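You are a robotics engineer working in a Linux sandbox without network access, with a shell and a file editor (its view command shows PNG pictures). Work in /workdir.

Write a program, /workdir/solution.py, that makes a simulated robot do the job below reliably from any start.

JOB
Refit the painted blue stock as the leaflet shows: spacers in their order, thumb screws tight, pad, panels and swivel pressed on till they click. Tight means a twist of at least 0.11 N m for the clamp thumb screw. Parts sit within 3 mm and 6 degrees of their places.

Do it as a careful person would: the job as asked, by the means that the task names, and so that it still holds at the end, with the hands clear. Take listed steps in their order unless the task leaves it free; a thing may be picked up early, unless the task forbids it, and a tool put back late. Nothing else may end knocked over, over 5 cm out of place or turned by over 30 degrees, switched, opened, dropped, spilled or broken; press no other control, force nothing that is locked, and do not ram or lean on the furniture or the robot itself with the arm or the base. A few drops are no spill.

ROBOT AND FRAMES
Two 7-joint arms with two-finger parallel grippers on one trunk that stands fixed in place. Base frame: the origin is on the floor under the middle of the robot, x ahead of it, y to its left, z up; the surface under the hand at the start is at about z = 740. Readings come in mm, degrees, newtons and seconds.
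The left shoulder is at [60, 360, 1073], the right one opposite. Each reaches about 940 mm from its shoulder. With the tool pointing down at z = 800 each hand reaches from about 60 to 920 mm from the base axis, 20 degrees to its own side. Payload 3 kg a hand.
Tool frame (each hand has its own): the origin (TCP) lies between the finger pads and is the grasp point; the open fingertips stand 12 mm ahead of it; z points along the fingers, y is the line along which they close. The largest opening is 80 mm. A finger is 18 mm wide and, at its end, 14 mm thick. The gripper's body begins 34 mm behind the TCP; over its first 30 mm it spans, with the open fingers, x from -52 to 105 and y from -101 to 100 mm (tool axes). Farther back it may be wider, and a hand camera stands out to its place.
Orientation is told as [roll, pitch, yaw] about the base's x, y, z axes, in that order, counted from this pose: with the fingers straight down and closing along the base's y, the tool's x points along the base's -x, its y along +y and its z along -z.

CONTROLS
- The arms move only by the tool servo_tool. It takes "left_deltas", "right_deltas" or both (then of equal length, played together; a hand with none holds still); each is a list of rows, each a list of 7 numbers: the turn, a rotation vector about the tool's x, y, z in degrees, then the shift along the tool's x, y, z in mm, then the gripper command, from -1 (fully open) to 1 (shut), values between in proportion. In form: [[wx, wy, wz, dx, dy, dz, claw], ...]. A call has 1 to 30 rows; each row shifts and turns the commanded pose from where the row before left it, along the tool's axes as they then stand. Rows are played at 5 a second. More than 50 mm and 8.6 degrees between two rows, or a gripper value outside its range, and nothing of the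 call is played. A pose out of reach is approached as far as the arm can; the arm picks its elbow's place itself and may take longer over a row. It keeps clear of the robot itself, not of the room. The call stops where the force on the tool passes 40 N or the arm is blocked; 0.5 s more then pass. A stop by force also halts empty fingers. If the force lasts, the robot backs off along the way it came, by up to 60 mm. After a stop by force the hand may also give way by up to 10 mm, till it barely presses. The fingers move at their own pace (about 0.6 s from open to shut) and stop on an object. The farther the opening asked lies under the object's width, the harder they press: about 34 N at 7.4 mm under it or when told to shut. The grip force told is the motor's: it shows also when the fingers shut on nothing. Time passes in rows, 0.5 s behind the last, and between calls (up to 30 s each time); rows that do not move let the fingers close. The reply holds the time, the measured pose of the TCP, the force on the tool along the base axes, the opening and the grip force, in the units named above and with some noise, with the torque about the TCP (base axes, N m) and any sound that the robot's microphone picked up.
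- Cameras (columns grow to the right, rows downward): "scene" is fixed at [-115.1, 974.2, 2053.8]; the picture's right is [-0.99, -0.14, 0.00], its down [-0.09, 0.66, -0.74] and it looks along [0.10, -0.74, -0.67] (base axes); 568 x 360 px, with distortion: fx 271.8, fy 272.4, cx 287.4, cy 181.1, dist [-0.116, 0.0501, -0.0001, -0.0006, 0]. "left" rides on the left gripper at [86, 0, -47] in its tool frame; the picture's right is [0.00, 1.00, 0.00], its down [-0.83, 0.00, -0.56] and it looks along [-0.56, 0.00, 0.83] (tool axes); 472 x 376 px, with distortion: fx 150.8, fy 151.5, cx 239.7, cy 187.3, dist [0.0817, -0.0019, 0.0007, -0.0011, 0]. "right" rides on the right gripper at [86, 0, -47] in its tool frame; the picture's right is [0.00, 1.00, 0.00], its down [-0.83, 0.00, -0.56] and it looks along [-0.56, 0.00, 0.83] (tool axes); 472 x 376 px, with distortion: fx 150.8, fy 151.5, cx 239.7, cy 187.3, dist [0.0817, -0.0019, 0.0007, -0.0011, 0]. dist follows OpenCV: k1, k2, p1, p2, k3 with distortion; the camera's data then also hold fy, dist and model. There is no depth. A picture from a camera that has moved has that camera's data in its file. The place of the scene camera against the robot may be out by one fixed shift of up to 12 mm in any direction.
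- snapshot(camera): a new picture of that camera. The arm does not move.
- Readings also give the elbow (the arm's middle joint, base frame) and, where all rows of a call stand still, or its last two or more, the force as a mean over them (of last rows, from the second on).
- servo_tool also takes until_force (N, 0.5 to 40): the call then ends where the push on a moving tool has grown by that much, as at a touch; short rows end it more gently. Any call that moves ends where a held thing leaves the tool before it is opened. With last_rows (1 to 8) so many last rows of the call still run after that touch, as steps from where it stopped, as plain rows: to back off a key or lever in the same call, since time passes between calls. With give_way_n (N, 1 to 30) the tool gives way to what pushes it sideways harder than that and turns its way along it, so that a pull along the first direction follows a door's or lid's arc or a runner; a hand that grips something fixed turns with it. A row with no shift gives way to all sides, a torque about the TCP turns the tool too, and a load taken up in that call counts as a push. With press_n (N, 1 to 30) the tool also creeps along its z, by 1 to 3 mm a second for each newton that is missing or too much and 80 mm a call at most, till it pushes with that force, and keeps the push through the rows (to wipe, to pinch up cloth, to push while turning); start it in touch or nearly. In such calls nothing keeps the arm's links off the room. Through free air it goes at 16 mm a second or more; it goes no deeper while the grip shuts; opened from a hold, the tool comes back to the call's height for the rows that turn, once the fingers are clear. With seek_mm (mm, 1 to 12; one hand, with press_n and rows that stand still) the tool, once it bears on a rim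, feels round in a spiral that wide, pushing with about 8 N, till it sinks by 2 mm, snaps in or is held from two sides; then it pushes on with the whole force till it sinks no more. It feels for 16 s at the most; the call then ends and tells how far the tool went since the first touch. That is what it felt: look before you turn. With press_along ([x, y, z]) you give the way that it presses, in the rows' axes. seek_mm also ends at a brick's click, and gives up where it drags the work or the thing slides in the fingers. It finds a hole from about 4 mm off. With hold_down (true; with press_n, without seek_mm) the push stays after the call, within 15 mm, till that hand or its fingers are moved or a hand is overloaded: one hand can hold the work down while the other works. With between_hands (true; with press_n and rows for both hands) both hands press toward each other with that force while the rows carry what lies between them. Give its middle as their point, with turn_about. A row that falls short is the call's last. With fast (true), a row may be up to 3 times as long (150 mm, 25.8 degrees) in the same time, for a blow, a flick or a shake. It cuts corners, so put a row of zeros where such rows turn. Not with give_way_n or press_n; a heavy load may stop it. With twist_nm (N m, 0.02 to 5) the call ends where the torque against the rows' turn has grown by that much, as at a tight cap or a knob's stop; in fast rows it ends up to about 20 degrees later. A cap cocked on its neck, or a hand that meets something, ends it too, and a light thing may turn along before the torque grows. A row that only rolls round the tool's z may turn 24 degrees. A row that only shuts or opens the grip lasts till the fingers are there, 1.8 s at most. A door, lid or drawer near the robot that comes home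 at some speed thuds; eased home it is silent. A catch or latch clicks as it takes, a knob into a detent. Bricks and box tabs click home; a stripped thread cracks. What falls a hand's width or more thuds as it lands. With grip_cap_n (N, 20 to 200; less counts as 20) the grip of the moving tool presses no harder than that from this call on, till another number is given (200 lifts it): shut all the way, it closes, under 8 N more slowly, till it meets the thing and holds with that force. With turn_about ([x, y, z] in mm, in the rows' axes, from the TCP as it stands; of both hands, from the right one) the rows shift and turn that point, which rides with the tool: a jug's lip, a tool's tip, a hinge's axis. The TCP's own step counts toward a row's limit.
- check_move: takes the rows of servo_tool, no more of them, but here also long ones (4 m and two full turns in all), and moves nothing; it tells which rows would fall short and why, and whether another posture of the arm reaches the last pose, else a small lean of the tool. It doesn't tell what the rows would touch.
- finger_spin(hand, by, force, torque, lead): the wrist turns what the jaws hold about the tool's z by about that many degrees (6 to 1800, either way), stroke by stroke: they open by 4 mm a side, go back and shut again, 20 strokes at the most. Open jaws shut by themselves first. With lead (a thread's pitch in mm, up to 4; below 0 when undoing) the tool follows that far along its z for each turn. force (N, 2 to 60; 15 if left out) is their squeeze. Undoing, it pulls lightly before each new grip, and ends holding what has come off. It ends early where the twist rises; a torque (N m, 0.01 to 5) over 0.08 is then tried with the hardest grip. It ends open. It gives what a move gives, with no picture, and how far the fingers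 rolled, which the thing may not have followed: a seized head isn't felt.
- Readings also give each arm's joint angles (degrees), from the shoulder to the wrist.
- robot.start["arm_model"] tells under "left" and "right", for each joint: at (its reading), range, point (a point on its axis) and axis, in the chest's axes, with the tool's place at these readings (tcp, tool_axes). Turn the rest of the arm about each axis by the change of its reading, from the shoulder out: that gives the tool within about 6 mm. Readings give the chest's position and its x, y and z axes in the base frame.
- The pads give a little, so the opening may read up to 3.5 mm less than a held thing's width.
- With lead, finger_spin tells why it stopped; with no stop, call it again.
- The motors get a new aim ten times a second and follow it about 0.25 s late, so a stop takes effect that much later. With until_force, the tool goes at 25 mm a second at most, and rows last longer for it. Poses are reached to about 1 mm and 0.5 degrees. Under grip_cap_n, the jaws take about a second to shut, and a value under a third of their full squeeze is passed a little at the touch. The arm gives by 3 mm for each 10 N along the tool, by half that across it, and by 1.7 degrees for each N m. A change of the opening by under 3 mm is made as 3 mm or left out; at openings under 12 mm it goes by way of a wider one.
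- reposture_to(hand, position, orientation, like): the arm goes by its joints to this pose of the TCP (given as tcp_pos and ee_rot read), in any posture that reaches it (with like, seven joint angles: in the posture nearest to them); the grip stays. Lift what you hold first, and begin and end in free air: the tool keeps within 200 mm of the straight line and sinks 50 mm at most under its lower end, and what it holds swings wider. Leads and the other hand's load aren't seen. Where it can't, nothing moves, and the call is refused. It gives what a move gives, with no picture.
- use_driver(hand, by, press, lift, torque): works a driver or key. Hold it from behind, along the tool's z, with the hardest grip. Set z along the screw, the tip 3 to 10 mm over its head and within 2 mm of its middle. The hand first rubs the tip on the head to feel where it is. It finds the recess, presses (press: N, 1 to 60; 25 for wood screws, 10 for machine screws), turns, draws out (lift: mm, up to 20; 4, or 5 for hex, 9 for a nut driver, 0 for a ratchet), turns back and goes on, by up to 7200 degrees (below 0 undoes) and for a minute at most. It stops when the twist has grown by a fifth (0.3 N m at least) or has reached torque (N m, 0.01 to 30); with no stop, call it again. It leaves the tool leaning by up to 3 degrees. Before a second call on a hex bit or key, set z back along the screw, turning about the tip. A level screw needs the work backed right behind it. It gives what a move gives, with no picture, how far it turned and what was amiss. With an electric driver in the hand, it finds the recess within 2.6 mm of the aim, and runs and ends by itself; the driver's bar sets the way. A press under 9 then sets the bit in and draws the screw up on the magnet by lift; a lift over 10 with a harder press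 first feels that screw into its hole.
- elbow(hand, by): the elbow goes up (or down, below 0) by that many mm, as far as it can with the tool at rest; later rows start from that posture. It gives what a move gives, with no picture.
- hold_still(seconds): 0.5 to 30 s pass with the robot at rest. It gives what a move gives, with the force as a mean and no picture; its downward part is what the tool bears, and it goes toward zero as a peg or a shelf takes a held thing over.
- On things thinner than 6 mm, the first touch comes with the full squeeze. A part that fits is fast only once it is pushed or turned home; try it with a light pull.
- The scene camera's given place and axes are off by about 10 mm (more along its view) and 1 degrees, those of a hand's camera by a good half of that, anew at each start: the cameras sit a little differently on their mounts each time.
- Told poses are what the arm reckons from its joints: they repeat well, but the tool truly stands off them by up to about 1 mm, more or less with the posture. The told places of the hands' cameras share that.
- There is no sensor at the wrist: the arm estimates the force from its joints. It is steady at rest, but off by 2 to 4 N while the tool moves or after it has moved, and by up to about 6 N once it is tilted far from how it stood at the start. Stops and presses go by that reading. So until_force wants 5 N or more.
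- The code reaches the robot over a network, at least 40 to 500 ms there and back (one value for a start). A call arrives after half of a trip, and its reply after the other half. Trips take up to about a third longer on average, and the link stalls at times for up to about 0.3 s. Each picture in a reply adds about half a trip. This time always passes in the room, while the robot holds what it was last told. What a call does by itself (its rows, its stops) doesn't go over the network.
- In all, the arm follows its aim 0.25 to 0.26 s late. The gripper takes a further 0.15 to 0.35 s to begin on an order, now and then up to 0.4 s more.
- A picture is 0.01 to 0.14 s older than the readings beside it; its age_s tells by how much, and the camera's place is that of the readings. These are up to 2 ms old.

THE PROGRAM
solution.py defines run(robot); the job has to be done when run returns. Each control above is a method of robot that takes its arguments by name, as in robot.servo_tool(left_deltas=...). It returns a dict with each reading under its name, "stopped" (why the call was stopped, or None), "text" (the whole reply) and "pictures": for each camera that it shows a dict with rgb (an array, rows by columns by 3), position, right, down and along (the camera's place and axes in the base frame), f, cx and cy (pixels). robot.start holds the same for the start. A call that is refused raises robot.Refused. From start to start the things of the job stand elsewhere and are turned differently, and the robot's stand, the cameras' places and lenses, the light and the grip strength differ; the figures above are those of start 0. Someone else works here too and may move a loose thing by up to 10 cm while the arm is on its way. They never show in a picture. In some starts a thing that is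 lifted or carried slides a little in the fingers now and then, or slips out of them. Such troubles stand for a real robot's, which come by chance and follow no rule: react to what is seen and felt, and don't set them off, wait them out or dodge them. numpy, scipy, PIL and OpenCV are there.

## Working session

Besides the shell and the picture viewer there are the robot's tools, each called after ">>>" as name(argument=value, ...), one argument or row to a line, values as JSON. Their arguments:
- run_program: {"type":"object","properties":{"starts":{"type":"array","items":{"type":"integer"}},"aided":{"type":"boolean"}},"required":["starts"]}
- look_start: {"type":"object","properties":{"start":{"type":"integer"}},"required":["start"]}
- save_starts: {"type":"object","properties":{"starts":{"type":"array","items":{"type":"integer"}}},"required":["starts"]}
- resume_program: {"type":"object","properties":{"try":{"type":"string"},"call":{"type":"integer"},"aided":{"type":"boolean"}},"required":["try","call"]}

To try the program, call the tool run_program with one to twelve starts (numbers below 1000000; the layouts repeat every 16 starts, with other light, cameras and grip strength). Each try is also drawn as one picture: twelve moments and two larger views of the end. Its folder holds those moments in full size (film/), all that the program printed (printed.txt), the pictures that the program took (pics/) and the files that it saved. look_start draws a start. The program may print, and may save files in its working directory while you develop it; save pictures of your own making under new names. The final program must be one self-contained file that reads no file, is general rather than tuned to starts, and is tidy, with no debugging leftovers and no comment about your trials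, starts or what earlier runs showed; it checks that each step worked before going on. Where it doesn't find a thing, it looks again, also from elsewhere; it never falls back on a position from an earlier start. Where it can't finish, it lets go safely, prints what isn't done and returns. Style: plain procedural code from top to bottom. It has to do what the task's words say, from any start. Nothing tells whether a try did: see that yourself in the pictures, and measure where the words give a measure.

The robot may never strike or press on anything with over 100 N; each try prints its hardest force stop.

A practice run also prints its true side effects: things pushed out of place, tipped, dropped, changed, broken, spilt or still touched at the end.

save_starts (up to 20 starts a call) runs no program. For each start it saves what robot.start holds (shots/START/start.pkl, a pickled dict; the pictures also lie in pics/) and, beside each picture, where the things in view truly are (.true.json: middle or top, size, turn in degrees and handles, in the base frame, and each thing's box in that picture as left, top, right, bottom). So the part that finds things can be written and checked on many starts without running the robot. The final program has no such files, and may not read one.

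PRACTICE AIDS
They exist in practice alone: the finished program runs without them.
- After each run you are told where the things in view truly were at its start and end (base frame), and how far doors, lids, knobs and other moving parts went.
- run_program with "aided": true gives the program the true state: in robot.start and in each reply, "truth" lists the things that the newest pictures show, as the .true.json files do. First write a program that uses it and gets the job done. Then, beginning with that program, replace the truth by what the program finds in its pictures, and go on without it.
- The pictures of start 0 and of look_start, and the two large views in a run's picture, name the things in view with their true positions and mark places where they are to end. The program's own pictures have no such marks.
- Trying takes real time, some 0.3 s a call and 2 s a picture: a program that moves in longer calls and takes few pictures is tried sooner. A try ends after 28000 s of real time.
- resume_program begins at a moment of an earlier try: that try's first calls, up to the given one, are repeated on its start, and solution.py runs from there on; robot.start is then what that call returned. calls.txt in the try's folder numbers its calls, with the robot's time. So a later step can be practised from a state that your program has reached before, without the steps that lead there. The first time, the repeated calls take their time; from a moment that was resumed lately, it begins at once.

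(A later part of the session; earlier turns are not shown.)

View /workdir/v/s0_left.png

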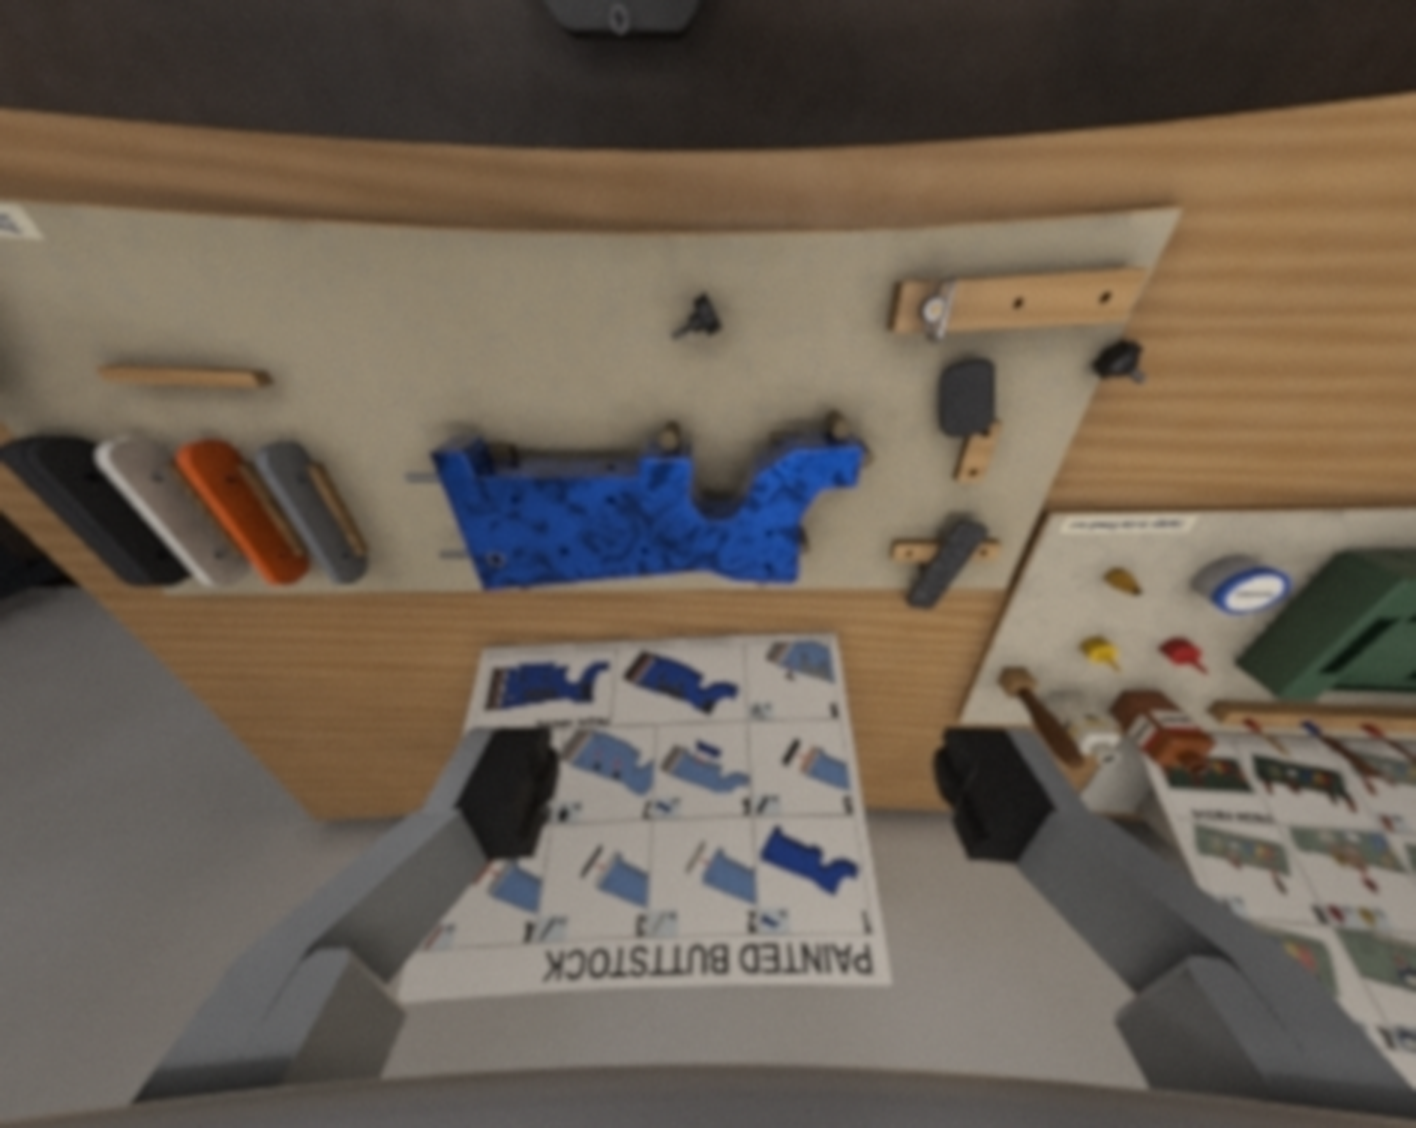

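```bash
cd /workdir; python3 -c "
from PIL import Image
for c in ('left','right'):
  for g in range(2):
    W=Image.new('RGB',(472*4,376*2))
    for i in range(8):
        s=g*8+i
        W.paste(Image.open(f'shots/{s}/pics/000_{c}.png'),((i%4)*472,(i//4)*376))
    W.save(f'v/all_{c}_{g}.png')
"
```

```text
(no output)
```

View /workdir/v/all_left_0.png

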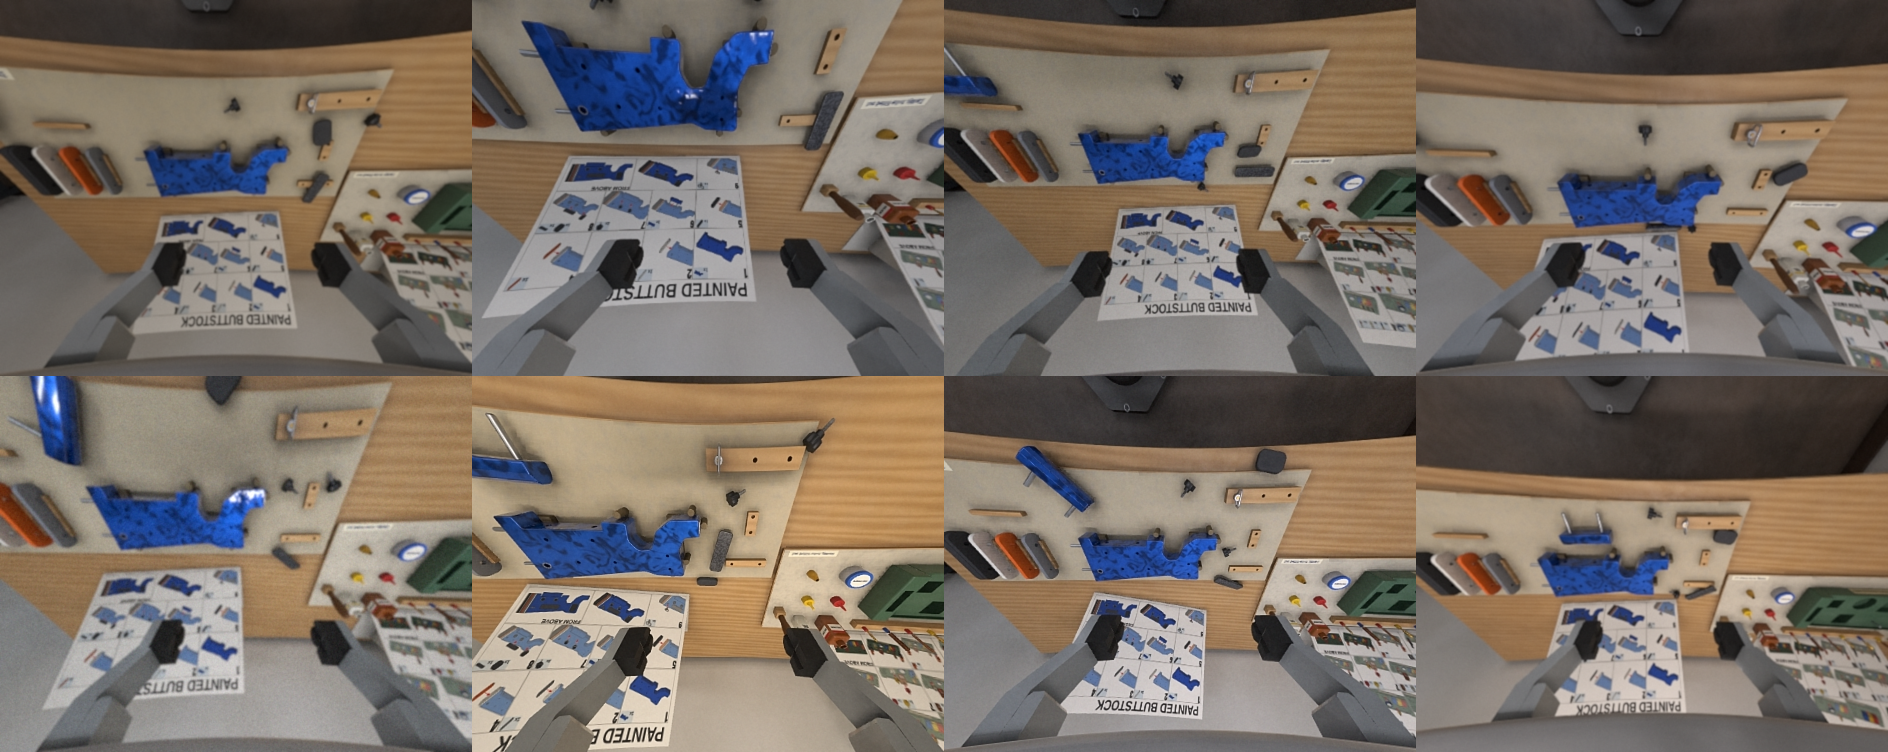

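>>> look_start(
  start=1,
)

```text
time_s: 0.0
left_tcp_pos: [633.3, 271.9, 1071.9]
left_ee_rot: [0.0, -0.1, 0.0]
left_ft_force: [0.0, 0.0, 0.0]
left_moment: [0.0, 0.0, 0.0]
left_grip_width: 80.0
left_grasp_force: 0.0
left_joint angles: [3.9, 5.5, 4.9, 111.5, -0.5, 62.9, 9.1]
left_elbow: [171.1, 345.0, 1379.9]
right_tcp_pos: [478.5, -201.9, 1026.6]
right_ee_rot: [0.0, 0.0, 0.0]
right_ft_force: [0.0, 0.0, 0.0]
right_moment: [0.0, 0.0, 0.0]
right_grip_width: 80.0
right_grasp_force: 0.0
right_joint angles: [11.4, -14.3, 9.1, 141.2, 2.8, 52.9, 18.5]
right_elbow: [59.1, -347.0, 1399.0]
chest position: [0.0, 0.1, 1073.0]
chest axes: [[1.0, 0.0, 0.0], [0.0, 1.0, 0.0], [0.0, 0.0, 1.0]]
pictures: runs/002_start1/pics/000_scene.png, runs/002_start1/pics/000_right.png, runs/002_start1/pics/000_left.png
```

View /workdir/runs/002_start1/pics/000_left.png

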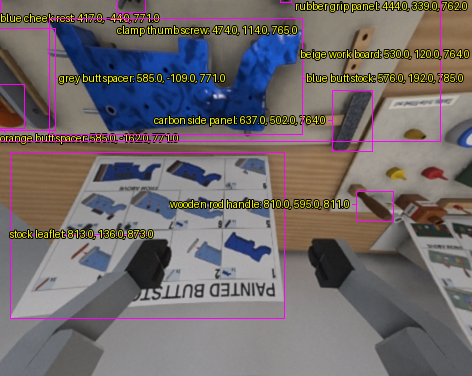

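```bash
cd /workdir; ls -R runs; python3 -c "
import pickle
for s in range(16):
    d=pickle.load(open(f'shots/{s}/start.pkl','rb'))
    print(s,d['left_tcp_pos'],d['left_ee_rot'],d['right_tcp_pos'],d['right_ee_rot'],d['chest position'])
    for c in ('left','right'):
        p=d['pictures'][c]; print('    ',c,p['position'],p['along'],p['f'],p['fy'],p['cx'],p['cy'],p['dist'],p['rgb'].shape)
"
```

```text
runs:
002_start1

runs/002_start1:
pics

runs/002_start1/pics:
000_left.json
000_left.png
000_right.json
000_right.png
000_scene.json
000_scene.png
0 [568.6, 155.4, 1098.7] [0.0, 0.0, 0.0] [634.3, -284.5, 1050.6] [0.0, -0.1, 0.1] [-0.1, 0.0, 1073.0]
     left [ 482.7  156.  1146.6] [ 0.5603  0.0009 -0.8283] 150.8 151.5 239.7 187.3 [ 0.0817 -0.0019  0.0007 -0.0011  0.    ] (376, 472, 3)
     right [ 549.2 -285.  1098.1] [ 0.5613  0.0011 -0.8277] 150.8 151.5 239.7 187.3 [ 0.0817 -0.0019  0.0007 -0.0011  0.    ] (376, 472, 3)
1 [633.3, 271.9, 1071.9] [0.0, -0.1, 0.0] [478.5, -201.9, 1026.6] [0.0, 0.0, 0.0] [0.0, 0.1, 1073.0]
     left [ 548.4  272.2 1119.8] [ 5.618e-01  8.000e-04 -8.273e-01] 150.8 151.5 239.7 187.3 [ 0.0817 -0.0019  0.0007 -0.0011  0.    ] (376, 472, 3)
     right [ 392.3 -203.  1074.5] [ 0.5612  0.0014 -0.8277] 150.8 151.5 239.7 187.3 [ 0.0817 -0.0019  0.0007 -0.0011  0.    ] (376, 472, 3)
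2 [553.7, 205.3, 1119.4] [-0.1, 0.0, 0.1] [562.7, -245.4, 1017.7] [0.0, 0.0, -0.1] [0.2, -0.1, 1072.9]
     left [ 468.8  205.6 1167.3] [ 5.622e-01 -5.000e-04 -8.270e-01] 150.8 151.5 239.7 187.3 [ 0.0817 -0.0019  0.0007 -0.0011  0.    ] (376, 472, 3)
     right [ 477.  -246.1 1065.3] [ 5.624e-01 -8.000e-04 -8.268e-01] 150.8 151.5 239.7 187.3 [ 0.0817 -0.0019  0.0007 -0.0011  0.    ] (376, 472, 3)
3 [480.3, 68.4, 1020.7] [0.0, 0.0, 0.0] [515.6, -306.8, 1031.6] [0.0, 0.0, 0.0] [-0.1, 0.0, 1073.1]
     left [ 395.1   68.7 1068.7] [ 5.621e-01 -4.000e-04 -8.271e-01] 150.8 151.5 239.7 187.3 [ 0.0817 -0.0019  0.0007 -0.0011  0.    ] (376, 472, 3)
     right [ 429.9 -308.  1079.5] [ 5.621e-01  1.000e-04 -8.271e-01] 150.8 151.5 239.7 187.3 [ 0.0817 -0.0019  0.0007 -0.0011  0.    ] (376, 472, 3)
4 [541.9, 315.8, 1085.6] [0.0, 0.1, 0.0] [602.4, -233.2, 1095.8] [-0.1, 0.0, 0.1] [-0.0, 0.2, 1073.0]
     left [ 457.2  316.3 1133.7] [ 5.619e-01 -1.000e-04 -8.272e-01] 150.8 151.5 239.7 187.3 [ 0.0817 -0.0019  0.0007 -0.0011  0.    ] (376, 472, 3)
     right [ 516.4 -234.2 1143.2] [ 5.634e-01  4.000e-04 -8.262e-01] 150.8 151.5 239.7 187.3 [ 0.0817 -0.0019  0.0007 -0.0011  0.    ] (376, 472, 3)
5 [604.1, 338.0, 1037.7] [0.0, 0.0, 0.0] [562.5, -250.1, 1064.6] [0.0, 0.0, 0.0] [-0.1, -0.0, 1072.9]
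     left [ 517.6  337.8 1085.7] [ 5.629e-01 -1.000e-04 -8.265e-01] 150.8 151.5 239.7 187.3 [ 0.0817 -0.0019  0.0007 -0.0011  0.    ] (376, 472, 3)
     right [ 476.6 -249.1 1112.3] [ 5.630e-01  5.000e-04 -8.265e-01] 150.8 151.5 239.7 187.3 [ 0.0817 -0.0019  0.0007 -0.0011  0.    ] (376, 472, 3)
6 [483.4, 279.8, 1099.1] [0.0, 0.0, 0.0] [563.5, -197.7, 1113.0] [0.0, 0.0, 0.0] [-0.0, 0.1, 1072.9]
     left [ 396.7  280.3 1146.9] [ 5.624e-01 -6.000e-04 -8.269e-01] 150.8 151.5 239.7 187.3 [ 0.0817 -0.0019  0.0007 -0.0011  0.    ] (376, 472, 3)
     right [ 478.7 -197.3 1160.6] [ 5.620e-01 -5.000e-04 -8.272e-01] 150.8 151.5 239.7 187.3 [ 0.0817 -0.0019  0.0007 -0.0011  0.    ] (376, 472, 3)
7 [491.1, 225.4, 1084.8] [0.0, -0.1, -0.1] [497.2, -273.2, 1052.0] [0.0, 0.0, 0.1] [0.0, 0.1, 1072.9]
     left [ 405.   224.9 1132.3] [ 0.5629 -0.0012 -0.8265] 150.8 151.5 239.7 187.3 [ 0.0817 -0.0019  0.0007 -0.0011  0.    ] (376, 472, 3)
     right [ 411.1 -272.9 1099.6] [ 5.621e-01  1.000e-04 -8.271e-01] 150.8 151.5 239.7 187.3 [ 0.0817 -0.0019  0.0007 -0.0011  0.    ] (376, 472, 3)
8 [511.7, 268.5, 1019.1] [-0.1, 0.0, 0.0] [496.5, -223.2, 1080.1] [0.0, 0.0, 0.0] [0.4, -0.0, 1073.0]
     left [ 426.7  269.1 1066.9] [ 5.636e-01  4.000e-04 -8.261e-01] 150.8 151.5 239.7 187.3 [ 0.0817 -0.0019  0.0007 -0.0011  0.    ] (376, 472, 3)
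     right [ 410.8 -224.4 1127.7] [ 0.5633  0.0014 -0.8263] 150.8 151.5 239.7 187.3 [ 0.0817 -0.0019  0.0007 -0.0011  0.    ] (376, 472, 3)
9 [480.8, 69.0, 1035.1] [0.0, -0.1, 0.0] [473.1, -325.5, 1107.0] [0.0, 0.0, 0.0] [-0.1, 0.0, 1072.8]
     left [ 395.6   68.3 1082.9] [ 0.5647 -0.0012 -0.8254] 150.8 151.5 239.7 187.3 [ 0.0817 -0.0019  0.0007 -0.0011  0.    ] (376, 472, 3)
     right [ 386.1 -325.6 1154.7] [ 5.630e-01 -1.000e-04 -8.264e-01] 150.8 151.5 239.7 187.3 [ 0.0817 -0.0019  0.0007 -0.0011  0.    ] (376, 472, 3)
10 [585.0, 177.1, 1111.1] [0.1, 0.1, 0.0] [464.7, -245.1, 1073.6] [0.0, 0.0, 0.0] [-0.2, -0.0, 1073.0]
     left [ 498.5  177.6 1159.5] [ 0.5616  0.002  -0.8274] 150.8 151.5 239.7 187.3 [ 0.0817 -0.0019  0.0007 -0.0011  0.    ] (376, 472, 3)
     right [ 380.  -244.6 1120.9] [ 5.632e-01  7.000e-04 -8.262e-01] 150.8 151.5 239.7 187.3 [ 0.0817 -0.0019  0.0007 -0.0011  0.    ] (376, 472, 3)
11 [478.7, 189.4, 1034.5] [0.0, 0.0, 0.0] [500.7, -227.3, 1064.4] [0.0, 0.1, 0.0] [-0.0, -0.1, 1073.1]
     left [ 393.3  189.  1082.3] [ 0.5617  0.0016 -0.8273] 150.8 151.5 239.7 187.3 [ 0.0817 -0.0019  0.0007 -0.0011  0.    ] (376, 472, 3)
     right [ 414.2 -227.2 1112.1] [ 0.5614  0.0022 -0.8275] 150.8 151.5 239.7 187.3 [ 0.0817 -0.0019  0.0007 -0.0011  0.    ] (376, 472, 3)
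12 [601.4, 282.1, 1116.7] [0.0, 0.0, 0.0] [644.7, -212.0, 1073.4] [0.0, 0.0, 0.0] [-0.0, 0.1, 1072.8]
     left [ 516.1  282.2 1164.3] [ 5.625e-01  7.000e-04 -8.268e-01] 150.8 151.5 239.7 187.3 [ 0.0817 -0.0019  0.0007 -0.0011  0.    ] (376, 472, 3)
     right [ 558.8 -212.9 1120.5] [ 0.5622  0.0012 -0.8271] 150.8 151.5 239.7 187.3 [ 0.0817 -0.0019  0.0007 -0.0011  0.    ] (376, 472, 3)
13 [576.3, 231.2, 1021.3] [0.0, 0.0, 0.0] [542.0, -300.2, 1066.6] [0.0, 0.0, 0.1] [-0.1, -0.0, 1073.0]
     left [ 490.8  230.4 1069.1] [ 5.625e-01  4.000e-04 -8.268e-01] 150.8 151.5 239.7 187.3 [ 0.0817 -0.0019  0.0007 -0.0011  0.    ] (376, 472, 3)
     right [ 455.  -299.7 1114.3] [ 5.626e-01  7.000e-04 -8.267e-01] 150.8 151.5 239.7 187.3 [ 0.0817 -0.0019  0.0007 -0.0011  0.    ] (376, 472, 3)
14 [501.9, 137.2, 1054.6] [0.0, 0.0, 0.1] [588.2, -303.5, 1098.5] [0.0, -0.1, 0.1] [0.0, -0.0, 1073.1]
     left [ 416.1  138.1 1102.6] [ 0.5618 -0.0013 -0.8273] 150.8 151.5 239.7 187.3 [ 0.0817 -0.0019  0.0007 -0.0011  0.    ] (376, 472, 3)
     right [ 503.2 -304.5 1146.2] [ 0.5624 -0.001  -0.8268] 150.8 151.5 239.7 187.3 [ 0.0817 -0.0019  0.0007 -0.0011  0.    ] (376, 472, 3)
15 [661.2, 173.3, 1024.1] [0.0, 0.0, 0.0] [550.3, -237.7, 1119.1] [0.0, 0.0, -0.1] [0.1, -0.0, 1072.9]
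     left [ 576.1  172.9 1072.3] [ 0.5627 -0.0011 -0.8267] 150.8 151.5 239.7 187.3 [ 0.0817 -0.0019  0.0007 -0.0011  0.    ] (376, 472, 3)
     right [ 463.7 -238.3 1166.3] [ 0.5625 -0.0013 -0.8268] 150.8 151.5 239.7 187.3 [ 0.0817 -0.0019  0.0007 -0.0011  0.    ] (376, 472, 3)
```

```bash
cd /workdir; mkdir -p dev; cat > dev/lib0.py <<'E'
import math, pickle, time
import numpy as np
import cv2
from scipy.spatial.transform import Rotation as Rot

DOWN = np.diag([-1.0, 1.0, -1.0])
S = {}

def rot(axis, deg):
    return Rot.from_rotvec(np.asarray(axis, float) / np.linalg.norm(axis) * math.radians(deg)).as_matrix()
def ori(roll=0, pitch=0, yaw=0):
    return Rot.from_euler('xyz', [roll, pitch, yaw], degrees=True).as_matrix() @ DOWN
def rpy(R):
    return Rot.from_matrix(R @ DOWN.T).as_euler('xyz', degrees=True)
def note(r):
    S['last'] = r
    return r
def pose(h):
    r = S['last']
    return np.array(r[h + '_tcp_pos'], float), ori(*r[h + '_ee_rot'])
def rows_to(p0, R0, p1, R1, claw, step=45, turn=8, n=None):
    rv = Rot.from_matrix(R0.T @ R1).as_rotvec()
    if n is None:
        n = max(1, int(math.ceil(max(np.linalg.norm(p1 - p0) / step, np.degrees(np.linalg.norm(rv)) / turn))))
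    rows = []
    for i in range(n):
        Ri = R0 @ Rot.from_rotvec(rv * i / n).as_matrix()
        rows.append([*map(float, np.degrees(rv / n)), *map(float, Ri.T @ (p1 - p0) / n), float(claw)])
    return rows
def claw_of(w):
    return float(np.clip(1 - w / 40.0, -1, 1))
def move(h, p, R=None, w=None, step=45, turn=8, tail=0, **kw):
    p0, R0 = pose(h)
    if R is None: R = R0
    if w is not None: S['claw'][h] = claw_of(w)
    rows = rows_to(p0, R0, np.asarray(p, float), R, S['claw'][h], step, turn)
    rows += [[0, 0, 0, 0, 0, 0, S['claw'][h]]] * tail
    for i in range(0, len(rows), 30):
        r = note(S['robot'].servo_tool(**{h + '_deltas': rows[i:i + 30]}, **kw))
        if r['stopped']: break
    p1, R1 = pose(h)
    print('move', h, np.round(p, 1), 'err', np.round(p1 - p, 1), round(np.degrees(Rot.from_matrix(R.T @ R1).magnitude()), 2), 'F', r[h + '_ft_force'], 'w', r[h + '_grip_width'], r['stopped'], list(r.get('pictures', {})))
    return r
def grip(h, w, **kw):
    S['claw'][h] = claw_of(w)
    r = note(S['robot'].servo_tool(**{h + '_deltas': [[0, 0, 0, 0, 0, 0, S['claw'][h]]]}, **kw))
    print('grip', h, w, r[h + '_grip_width'], r[h + '_grasp_force'], r[h + '_ft_force'], r['stopped'])
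    return r
def snap(h, name=None):
    r = S['robot'].snapshot(camera=h)
    pic = r['pictures'][h]
    if name:
        d = dict(pic); d['truth'] = r.get('truth'); d['tcp'] = S['last'].get(h + '_tcp_pos'); d['rot'] = S['last'].get(h + '_ee_rot')
        pickle.dump(d, open(name + '.pkl', 'wb'))
    return pic
CAM = np.array([86.0, 0, -47.0])
LOOK = np.array([-0.562, 0, 0.827])
def cam_at(h, c, R, **kw):
    return move(h, np.asarray(c, float) - R @ CAM, R, **kw)
def begin(robot):
    S['robot'] = robot
    S['last'] = robot.start
    S['claw'] = {h: claw_of(robot.start[h + '_grip_width']) for h in ('left', 'right')}
def thing(name, r=None):
    r = r or S['robot'].start
    t = r['truth']
    if isinstance(t, dict): t = t['things']
    return [x for x in t if x['name'] == name]
E
cat > dev/e1.py <<'E'
def run(robot):
    begin(robot)
    print(robot.start['truth'])
    B = np.array(thing('beige work board')[0]['centre']); B[2] = 752
    r = move('right', [450, -450, 1100], ori())
    print(r['text']); print(r.keys())
    L = np.array([B[0] + 325, B[1] - 20, 873.])
    R = ori(0, -15, 0)
    d = R @ LOOK
    cam_at('left', L - d * 260, R); r = robot.snapshot(camera='left'); print(r['text'], r.keys()); print(r.get('truth'))
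    t = thing('stock leaflet', r)
    if t:
        L = np.array(t[0]['centre']); yaw = t[0]['yaw'] + 90
    else: yaw = 0
    Rz = rot([0, 0, 1], yaw)
    R = Rz @ ori(0, -15, 0); d = R @ LOOK
    up = Rz @ np.array([0.5, 0, 0.866]); side = Rz @ np.array([0, 1., 0])
    for i, v in enumerate((90, 20, -50)):
        for j, u in enumerate((150, 50, -50, -150)):
            cam_at('left', L + up * v + side * u - d * 165 , R)
            snap('left', f'leaf_{i}{j}')
E
cat > mk.sh <<'E'
#!/bin/sh
cat "$@" > /workdir/solution.py
E
chmod +x mk.sh; ./mk.sh dev/lib0.py dev/e1.py
```

```text
(no output)
```

>>> run_program(
  starts=[5],
  aided=true,
)

```text
start 5: the program ran to its end; ended at 17 s after 27 calls; force stops 0; side effects: none; picture: runs/003_start5/film.png
truly, at the start (base frame, mm): white butt spacer middle [685.0, -264.0, 771.0], turned 0.0 degrees; grey butt spacer middle [685.0, -159.0, 771.0], turned 0.0 degrees; orange butt spacer middle [685.0, -212.0, 771.0], turned 0.0 degrees; blue cheek rest middle [523.0, -3.0, 771.0], turned 88.0 degrees; black recoil pad middle [685.0, -318.0, 771.0], turned 0.0 degrees; clamp thumb screw middle [492.0, 499.0, 766.0], turned -131.0 degrees; clamp thumb screw middle [573.0, 384.0, 762.0], turned -104.0 degrees; carbon side panel middle [697.0, 355.0, 760.0], turned 167.0 degrees; rubber grip panel middle [795.0, 322.0, 750.0], turned -1.0 degrees; push button swivel middle [519.0, 345.0, 784.0], turned 0.0 degrees; blue butt stock middle [676.0, 143.0, 785.0], turned -90.0 degrees; beige work board middle [630.0, 70.0, 764.0], turned -90.0 degrees; brass rod guide middle [765.0, 595.0, 767.0], turned -90.0 degrees; wooden rod handle middle [910.0, 545.0, 811.0], turned -90.0 degrees
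truly, at the end (base frame, mm): white butt spacer middle [685.0, -264.0, 771.0], turned 0.0 degrees; grey butt spacer middle [685.0, -159.0, 771.0], turned 0.0 degrees; orange butt spacer middle [685.0, -212.0, 771.0], turned 0.0 degrees; blue cheek rest middle [523.0, -3.0, 771.0], turned 88.0 degrees; black recoil pad middle [685.0, -318.0, 771.0], turned 0.0 degrees; clamp thumb screw middle [492.0, 499.0, 766.0], turned -131.0 degrees; clamp thumb screw middle [573.0, 384.0, 762.0], turned -104.0 degrees; carbon side panel middle [697.0, 355.0, 760.0], turned 167.0 degrees; rubber grip panel middle [795.0, 322.0, 750.0], turned -1.0 degrees; stock leaflet middle [926.0, 48.0, 873.0], turned -97.0 degrees; blue butt stock middle [676.0, 143.0, 785.0], turned -90.0 degrees; beige work board middle [630.0, 70.0, 764.0], turned -90.0 degrees
 'foot_top_z': [752.0, 791.0]}, {'name': 'blue cheek rest', 'centre': [523.0, -3.0, 771.0], 'size': [120.0, 79.0, 38.0], 'yaw': 88.0, 'tilt': 0, 'foot_top_z': [752.0, 790.0]}, {'name': 'black recoil pad', 'centre': [685.0, -318.0, 771.0], 'size': [135.0, 39.0, 26.0], 'yaw': 0.0, 'tilt': 90, 'foot_top_z': [752.0, 791.0]}, {'name': 'clamp thumb screw', 'centre': [492.0, 499.0, 766.0], 'size': [27.0, 27.0, 37.0], 'yaw': -131.0, 'tilt': 90, 'foot_top_z': [751.0, 780.0]}, {'name': 'clamp thumb screw', 'centre': [573.0, 384.0, 762.0], 'size': [27.0, 27.0, 37.0], 'yaw': -104.0, 'tilt': 66, 'foot_top_z': [739.0, 785.0]}, {'name': 'carbon side panel', 'centre': [697.0, 355.0, 760.0], 'size': [110.0, 32.0, 17.0], 'yaw': 167.0, 'tilt': 0, 'foot_top_z': [752.0, 769.0]}, {'name': 'rubber grip panel', 'centre': [795.0, 322.0, 750.0], 'size': [38.0, 58.0, 20.0], 'yaw': -1.0, 'tilt': 25, 'foot_top_z': [733.0, 767.0]}, {'name': 'stock leaflet', 'centre':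 [926.0, 48.0, 873.0], 'size': [420.0, 193.0, 265.0], 'yaw': -97.0, 'tilt': 0, 'foot_top_z': [740.0, 1005.0]}, {'name': 'blue butt stock', 'centre': [676.0, 143.0, 785.0], 'size': [335.0, 138.0, 38.0], 'yaw': -90.0, 'tilt': 0, 'foot_top_z': [766.0, 804.0]}, {'name': 'beige work board', 'centre': [630.0, 70.0, 764.0], 'size': [860.0, 310.0, 48.0], 'yaw': -90.0, 'tilt': 0, 'foot_top_z': [740.0, 788.0]}]
move left [ 959.5  195.  1035.6] err [-112.2 -134.1  -15.7] 6.81 F [-0.8, -0.3, 1.3] w 80.0 None []
move left [ 947.3   95.8 1035.6] err [-99.2 -34.9 -14.9] 6.81 F [-1.6, -0.1, 1.2] w 80.0 None []
move left [ 935.1   -3.5 1035.6] err [-87.   64.6 -15.4] 6.81 F [-1.5, 0.1, 1.5] w 80.0 None []
move left [ 923.  -102.8 1035.6] err [-75.3 162.6 -15.2] 6.78 F [-1.8, 0.6, 0.6] w 80.0 None []
move left [924.8 199.3 975. ] err [ -65.  -113.1   37.4] 5.38 F [-1.2, -1.3, 1.4] w 80.0 None []
move left [912.6 100.  975. ] err [-51.4 -12.3  33.9] 5.38 F [-0.8, -0.9, 1.1] w 80.0 None []
move left [9.004e+02 8.000e-01 9.750e+02] err [-39.   85.9  34.3] 4.75 F [-0.8, 0.0, 1.2] w 80.0 None []
move left [888.2 -98.5 975. ] err [-27.9 182.5  33.1] 4.78 F [-0.1, 0.4, 1.9] w 80.0 None []
move left [890.  203.5 914.4] err [-0.  -0.2  0.1] 0.25 F [-1.9, 0.3, 1.4] w 80.0 None []
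move left [877.8 104.3 914.4] err [ 0.5 -0.8  0.6] 0.39 F [-0.4, -0.9, 0.7] w 80.0 None []
move left [865.7   5.  914.4] err [ 9.  89.3 -0.8] 0.35 F [-0.3, -1.4, 1.0] w 80.0 None []
move left [853.5 -94.2 914.4] err [ 18.5 179.1  -0.4] 0.45 F [-0.3, -0.7, 1.8] w 80.0 None []
```

```bash
cd /workdir; ls runs/003_start5 runs/003_start5/pics; cut -c1-600 runs/003_start5/printed.txt | head -70; cat runs/003_start5/calls.txt | cut -c1-300 | head
```

```text
runs/003_start5:
calls.txt
film
film.png
leaf_00.pkl
leaf_01.pkl
leaf_02.pkl
leaf_03.pkl
leaf_10.pkl
leaf_11.pkl
leaf_12.pkl
leaf_13.pkl
leaf_20.pkl
leaf_21.pkl
leaf_22.pkl
leaf_23.pkl
pics
printed.txt
solution.py

runs/003_start5/pics:
000_left.json
000_left.png
000_right.json
000_right.png
000_scene.json
000_scene.png
003_left.json
003_left.png
006_left.json
006_left.png
008_left.json
008_left.png
010_left.json
010_left.png
012_left.json
012_left.png
014_left.json
014_left.png
016_left.json
016_left.png
019_left.json
019_left.png
021_left.json
021_left.png
023_left.json
023_left.png
025_left.json
025_left.png
027_left.json
027_left.png
030_left.json
030_left.png
[{'name': 'white butt spacer', 'centre': [685.0, -264.0, 771.0], 'size': [135.0, 39.0, 8.0], 'yaw': 0.0, 'tilt': 90, 'foot_top_z': [752.0, 791.0]}, {'name': 'grey butt spacer', 'centre': [685.0, -159.0, 771.0], 'size': [135.0, 39.0, 8.0], 'yaw': 0.0, 'tilt': 90, 'foot_top_z': [752.0, 791.0]}, {'name': 'orange butt spacer', 'centre': [685.0, -212.0, 771.0], 'size': [135.0, 39.0, 8.0], 'yaw': 0.0, 'tilt': 90, 'foot_top_z': [752.0, 791.0]}, {'name': 'blue cheek rest', 'centre': [523.0, -3.0, 771.0], 'size': [120.0, 79.0, 38.0], 'yaw': 88.0, 'tilt': 0, 'foot_top_z': [752.0, 790.0]}, {'name': 'blac
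move right [ 450 -450 1100] err [-1.3  0.1 -0.2] 0.17 F [1.2, 0.4, -0.2] w 80.0 None []
time_s: 1.8
left_tcp_pos: [604.2, 337.9, 1037.3]
left_ee_rot: [0.0, 0.0, 0.0]
left_ft_force: [-1.0, -0.4, 2.3]
left_moment: [0.08, -0.17, -0.15]
left_grip_width: 80.0
left_grasp_force: 0.1
left_joint angles: [2.2, 1.5, 0.1, 121.9, 0.0, 56.6, 2.3]
left_elbow: [150.0, 356.2, 1387.0]
right_tcp_pos: [448.7, -449.9, 1099.8]
right_ee_rot: [0.1, -0.1, 0.1]
right_ft_force: [1.2, 0.4, -0.2]
right_moment: [-0.13, 0.02, -0.28]
right_grip_width: 80.0
right_grasp_force: 0.2
right_joint angles: [-3.4, -27.9, -8.7, 142.0, -4.3, 65.5, -9.4]
right_elbow: [-16.0, -368.0, 1390.1]
right joints allow a turn about the tool's z of: [190.0, -250.0]
chest position: [0.1, 0.2, 1072.9]
chest axes: [[1.0, -0.0001, -0.0002], [0.0001, 1.0, -0.0001], [0.0002, 0.0001, 1.0]]
dict_keys(['stopped', 'text', 'time_s', 'left_tcp_pos', 'left_ee_rot', 'left_ft_force', 'left_moment', 'left_grip_width', 'left_grasp_force', 'left_joint angles', 'left_elbow', 'right_tcp_pos', 'right_ee_rot', 'right_ft_force', 'right_moment', 'right_grip_width', 'right_grasp_force', 'right_joint angles', 'right_elbow', "right joints allow a turn about the tool's z of", 'chest position', 'chest axes', 'truth', 'pictures'])
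move left [ 853.4   50.  1019.7] err [-7.7  6.7  0.3] 0.45 F [-0.7, -0.5, 1.7] w 80.0 None []
taken dict_keys(['stopped', 'text', 'taken', 'truth', 'pictures'])
[{'name': 'white butt spacer', 'centre': [685.0, -264.0, 771.0], 'size': [135.0, 39.0, 8.0], 'yaw': 0.0, 'tilt': 90, 'foot_top_z': [752.0, 791.0]}, {'name': 'grey butt spacer', 'centre': [685.0, -159.0, 771.0], 'size': [135.0, 39.0, 8.0], 'yaw': 0.0, 'tilt': 90, 'foot_top_z': [752.0, 791.0]}, {'name': 'orange butt spacer', 'centre': [685.0, -212.0, 771.0], 'size': [135.0, 39.0, 8.0], 'yaw': 0.0, 'tilt': 90, 'foot_top_z': [752.0, 791.0]}, {'name': 'blue cheek rest', 'centre': [523.0, -3.0, 771.0], 'size': [120.0, 79.0, 38.0], 'yaw': 88.0, 'tilt': 0, 'foot_top_z': [752.0, 790.0]}, {'name': 'blac
move left [ 959.5  195.  1035.6] err [-112.2 -134.1  -15.7] 6.81 F [-0.8, -0.3, 1.3] w 80.0 None []
move left [ 947.3   95.8 1035.6] err [-99.2 -34.9 -14.9] 6.81 F [-1.6, -0.1, 1.2] w 80.0 None []
move left [ 935.1   -3.5 1035.6] err [-87.   64.6 -15.4] 6.81 F [-1.5, 0.1, 1.5] w 80.0 None []
move left [ 923.  -102.8 1035.6] err [-75.3 162.6 -15.2] 6.78 F [-1.8, 0.6, 0.6] w 80.0 None []
move left [924.8 199.3 975. ] err [ -65.  -113.1   37.4] 5.38 F [-1.2, -1.3, 1.4] w 80.0 None []
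move left [912.6 100.  975. ] err [-51.4 -12.3  33.9] 5.38 F [-0.8, -0.9, 1.1] w 80.0 None []
move left [9.004e+02 8.000e-01 9.750e+02] err [-39.   85.9  34.3] 4.75 F [-0.8, 0.0, 1.2] w 80.0 None []
move left [888.2 -98.5 975. ] err [-27.9 182.5  33.1] 4.78 F [-0.1, 0.4, 1.9] w 80.0 None []
move left [890.  203.5 914.4] err [-0.  -0.2  0.1] 0.25 F [-1.9, 0.3, 1.4] w 80.0 None []
move left [877.8 104.3 914.4] err [ 0.5 -0.8  0.6] 0.39 F [-0.4, -0.9, 0.7] w 80.0 None []
move left [865.7   5.  914.4] err [ 9.  89.3 -0.8] 0.35 F [-0.3, -1.4, 1.0] w 80.0 None []
move left [853.5 -94.2 914.4] err [ 18.5 179.1  -0.4] 0.45 F [-0.3, -0.7, 1.8] w 80.0 None []
1 1.8 s servo_tool
2 4.8 s servo_tool
3 4.9 s snapshot
4 5.7 s servo_tool
5 5.8 s snapshot
6 6.6 s servo_tool
7 6.7 s snapshot
8 7.6 s servo_tool
9 7.6 s snapshot
10 8.7 s servo_tool
```

View /workdir/runs/003_start5/film.png

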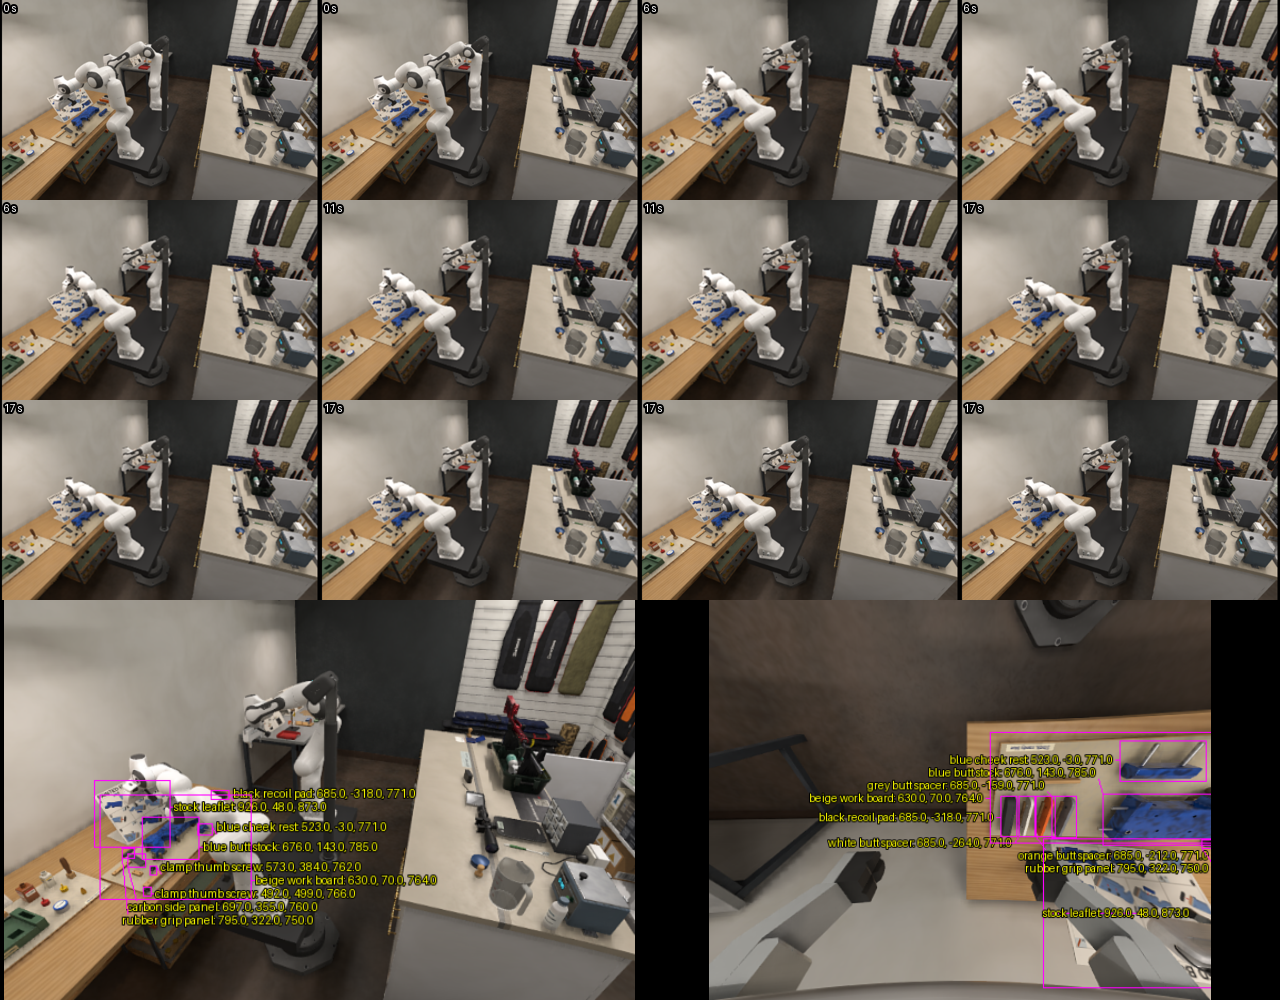

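```bash
cd /workdir; cat > mont.py <<'E'
import sys, pickle, numpy as np
from PIL import Image, ImageDraw
# usage: mont.py out cols scale rot180 files...
out, cols, sc, r180 = sys.argv[1], int(sys.argv[2]), float(sys.argv[3]), int(sys.argv[4])
ims=[]
for f in sys.argv[5:]:
    im = Image.fromarray(pickle.load(open(f,'rb'))['rgb']) if f.endswith('.pkl') else Image.open(f).convert('RGB')
    if r180: im=im.rotate(180)
    im=im.resize((int(im.width*sc),int(im.height*sc)),Image.BICUBIC)
    ImageDraw.Draw(im).text((3,3),f.split('/')[-1],fill=(255,255,0))
    ims.append(im)
w,h=max(i.width for i in ims),max(i.height for i in ims)
W=Image.new('RGB',(w*cols,h*((len(ims)+cols-1)//cols)))
for i,im in enumerate(ims): W.paste(im,((i%cols)*w,(i//cols)*h))
W.save(out)
E
python3 mont.py v/a.png 2 2 1 runs/003_start5/leaf_{00,10,20,21}.pkl
```

```text
(no output)
```

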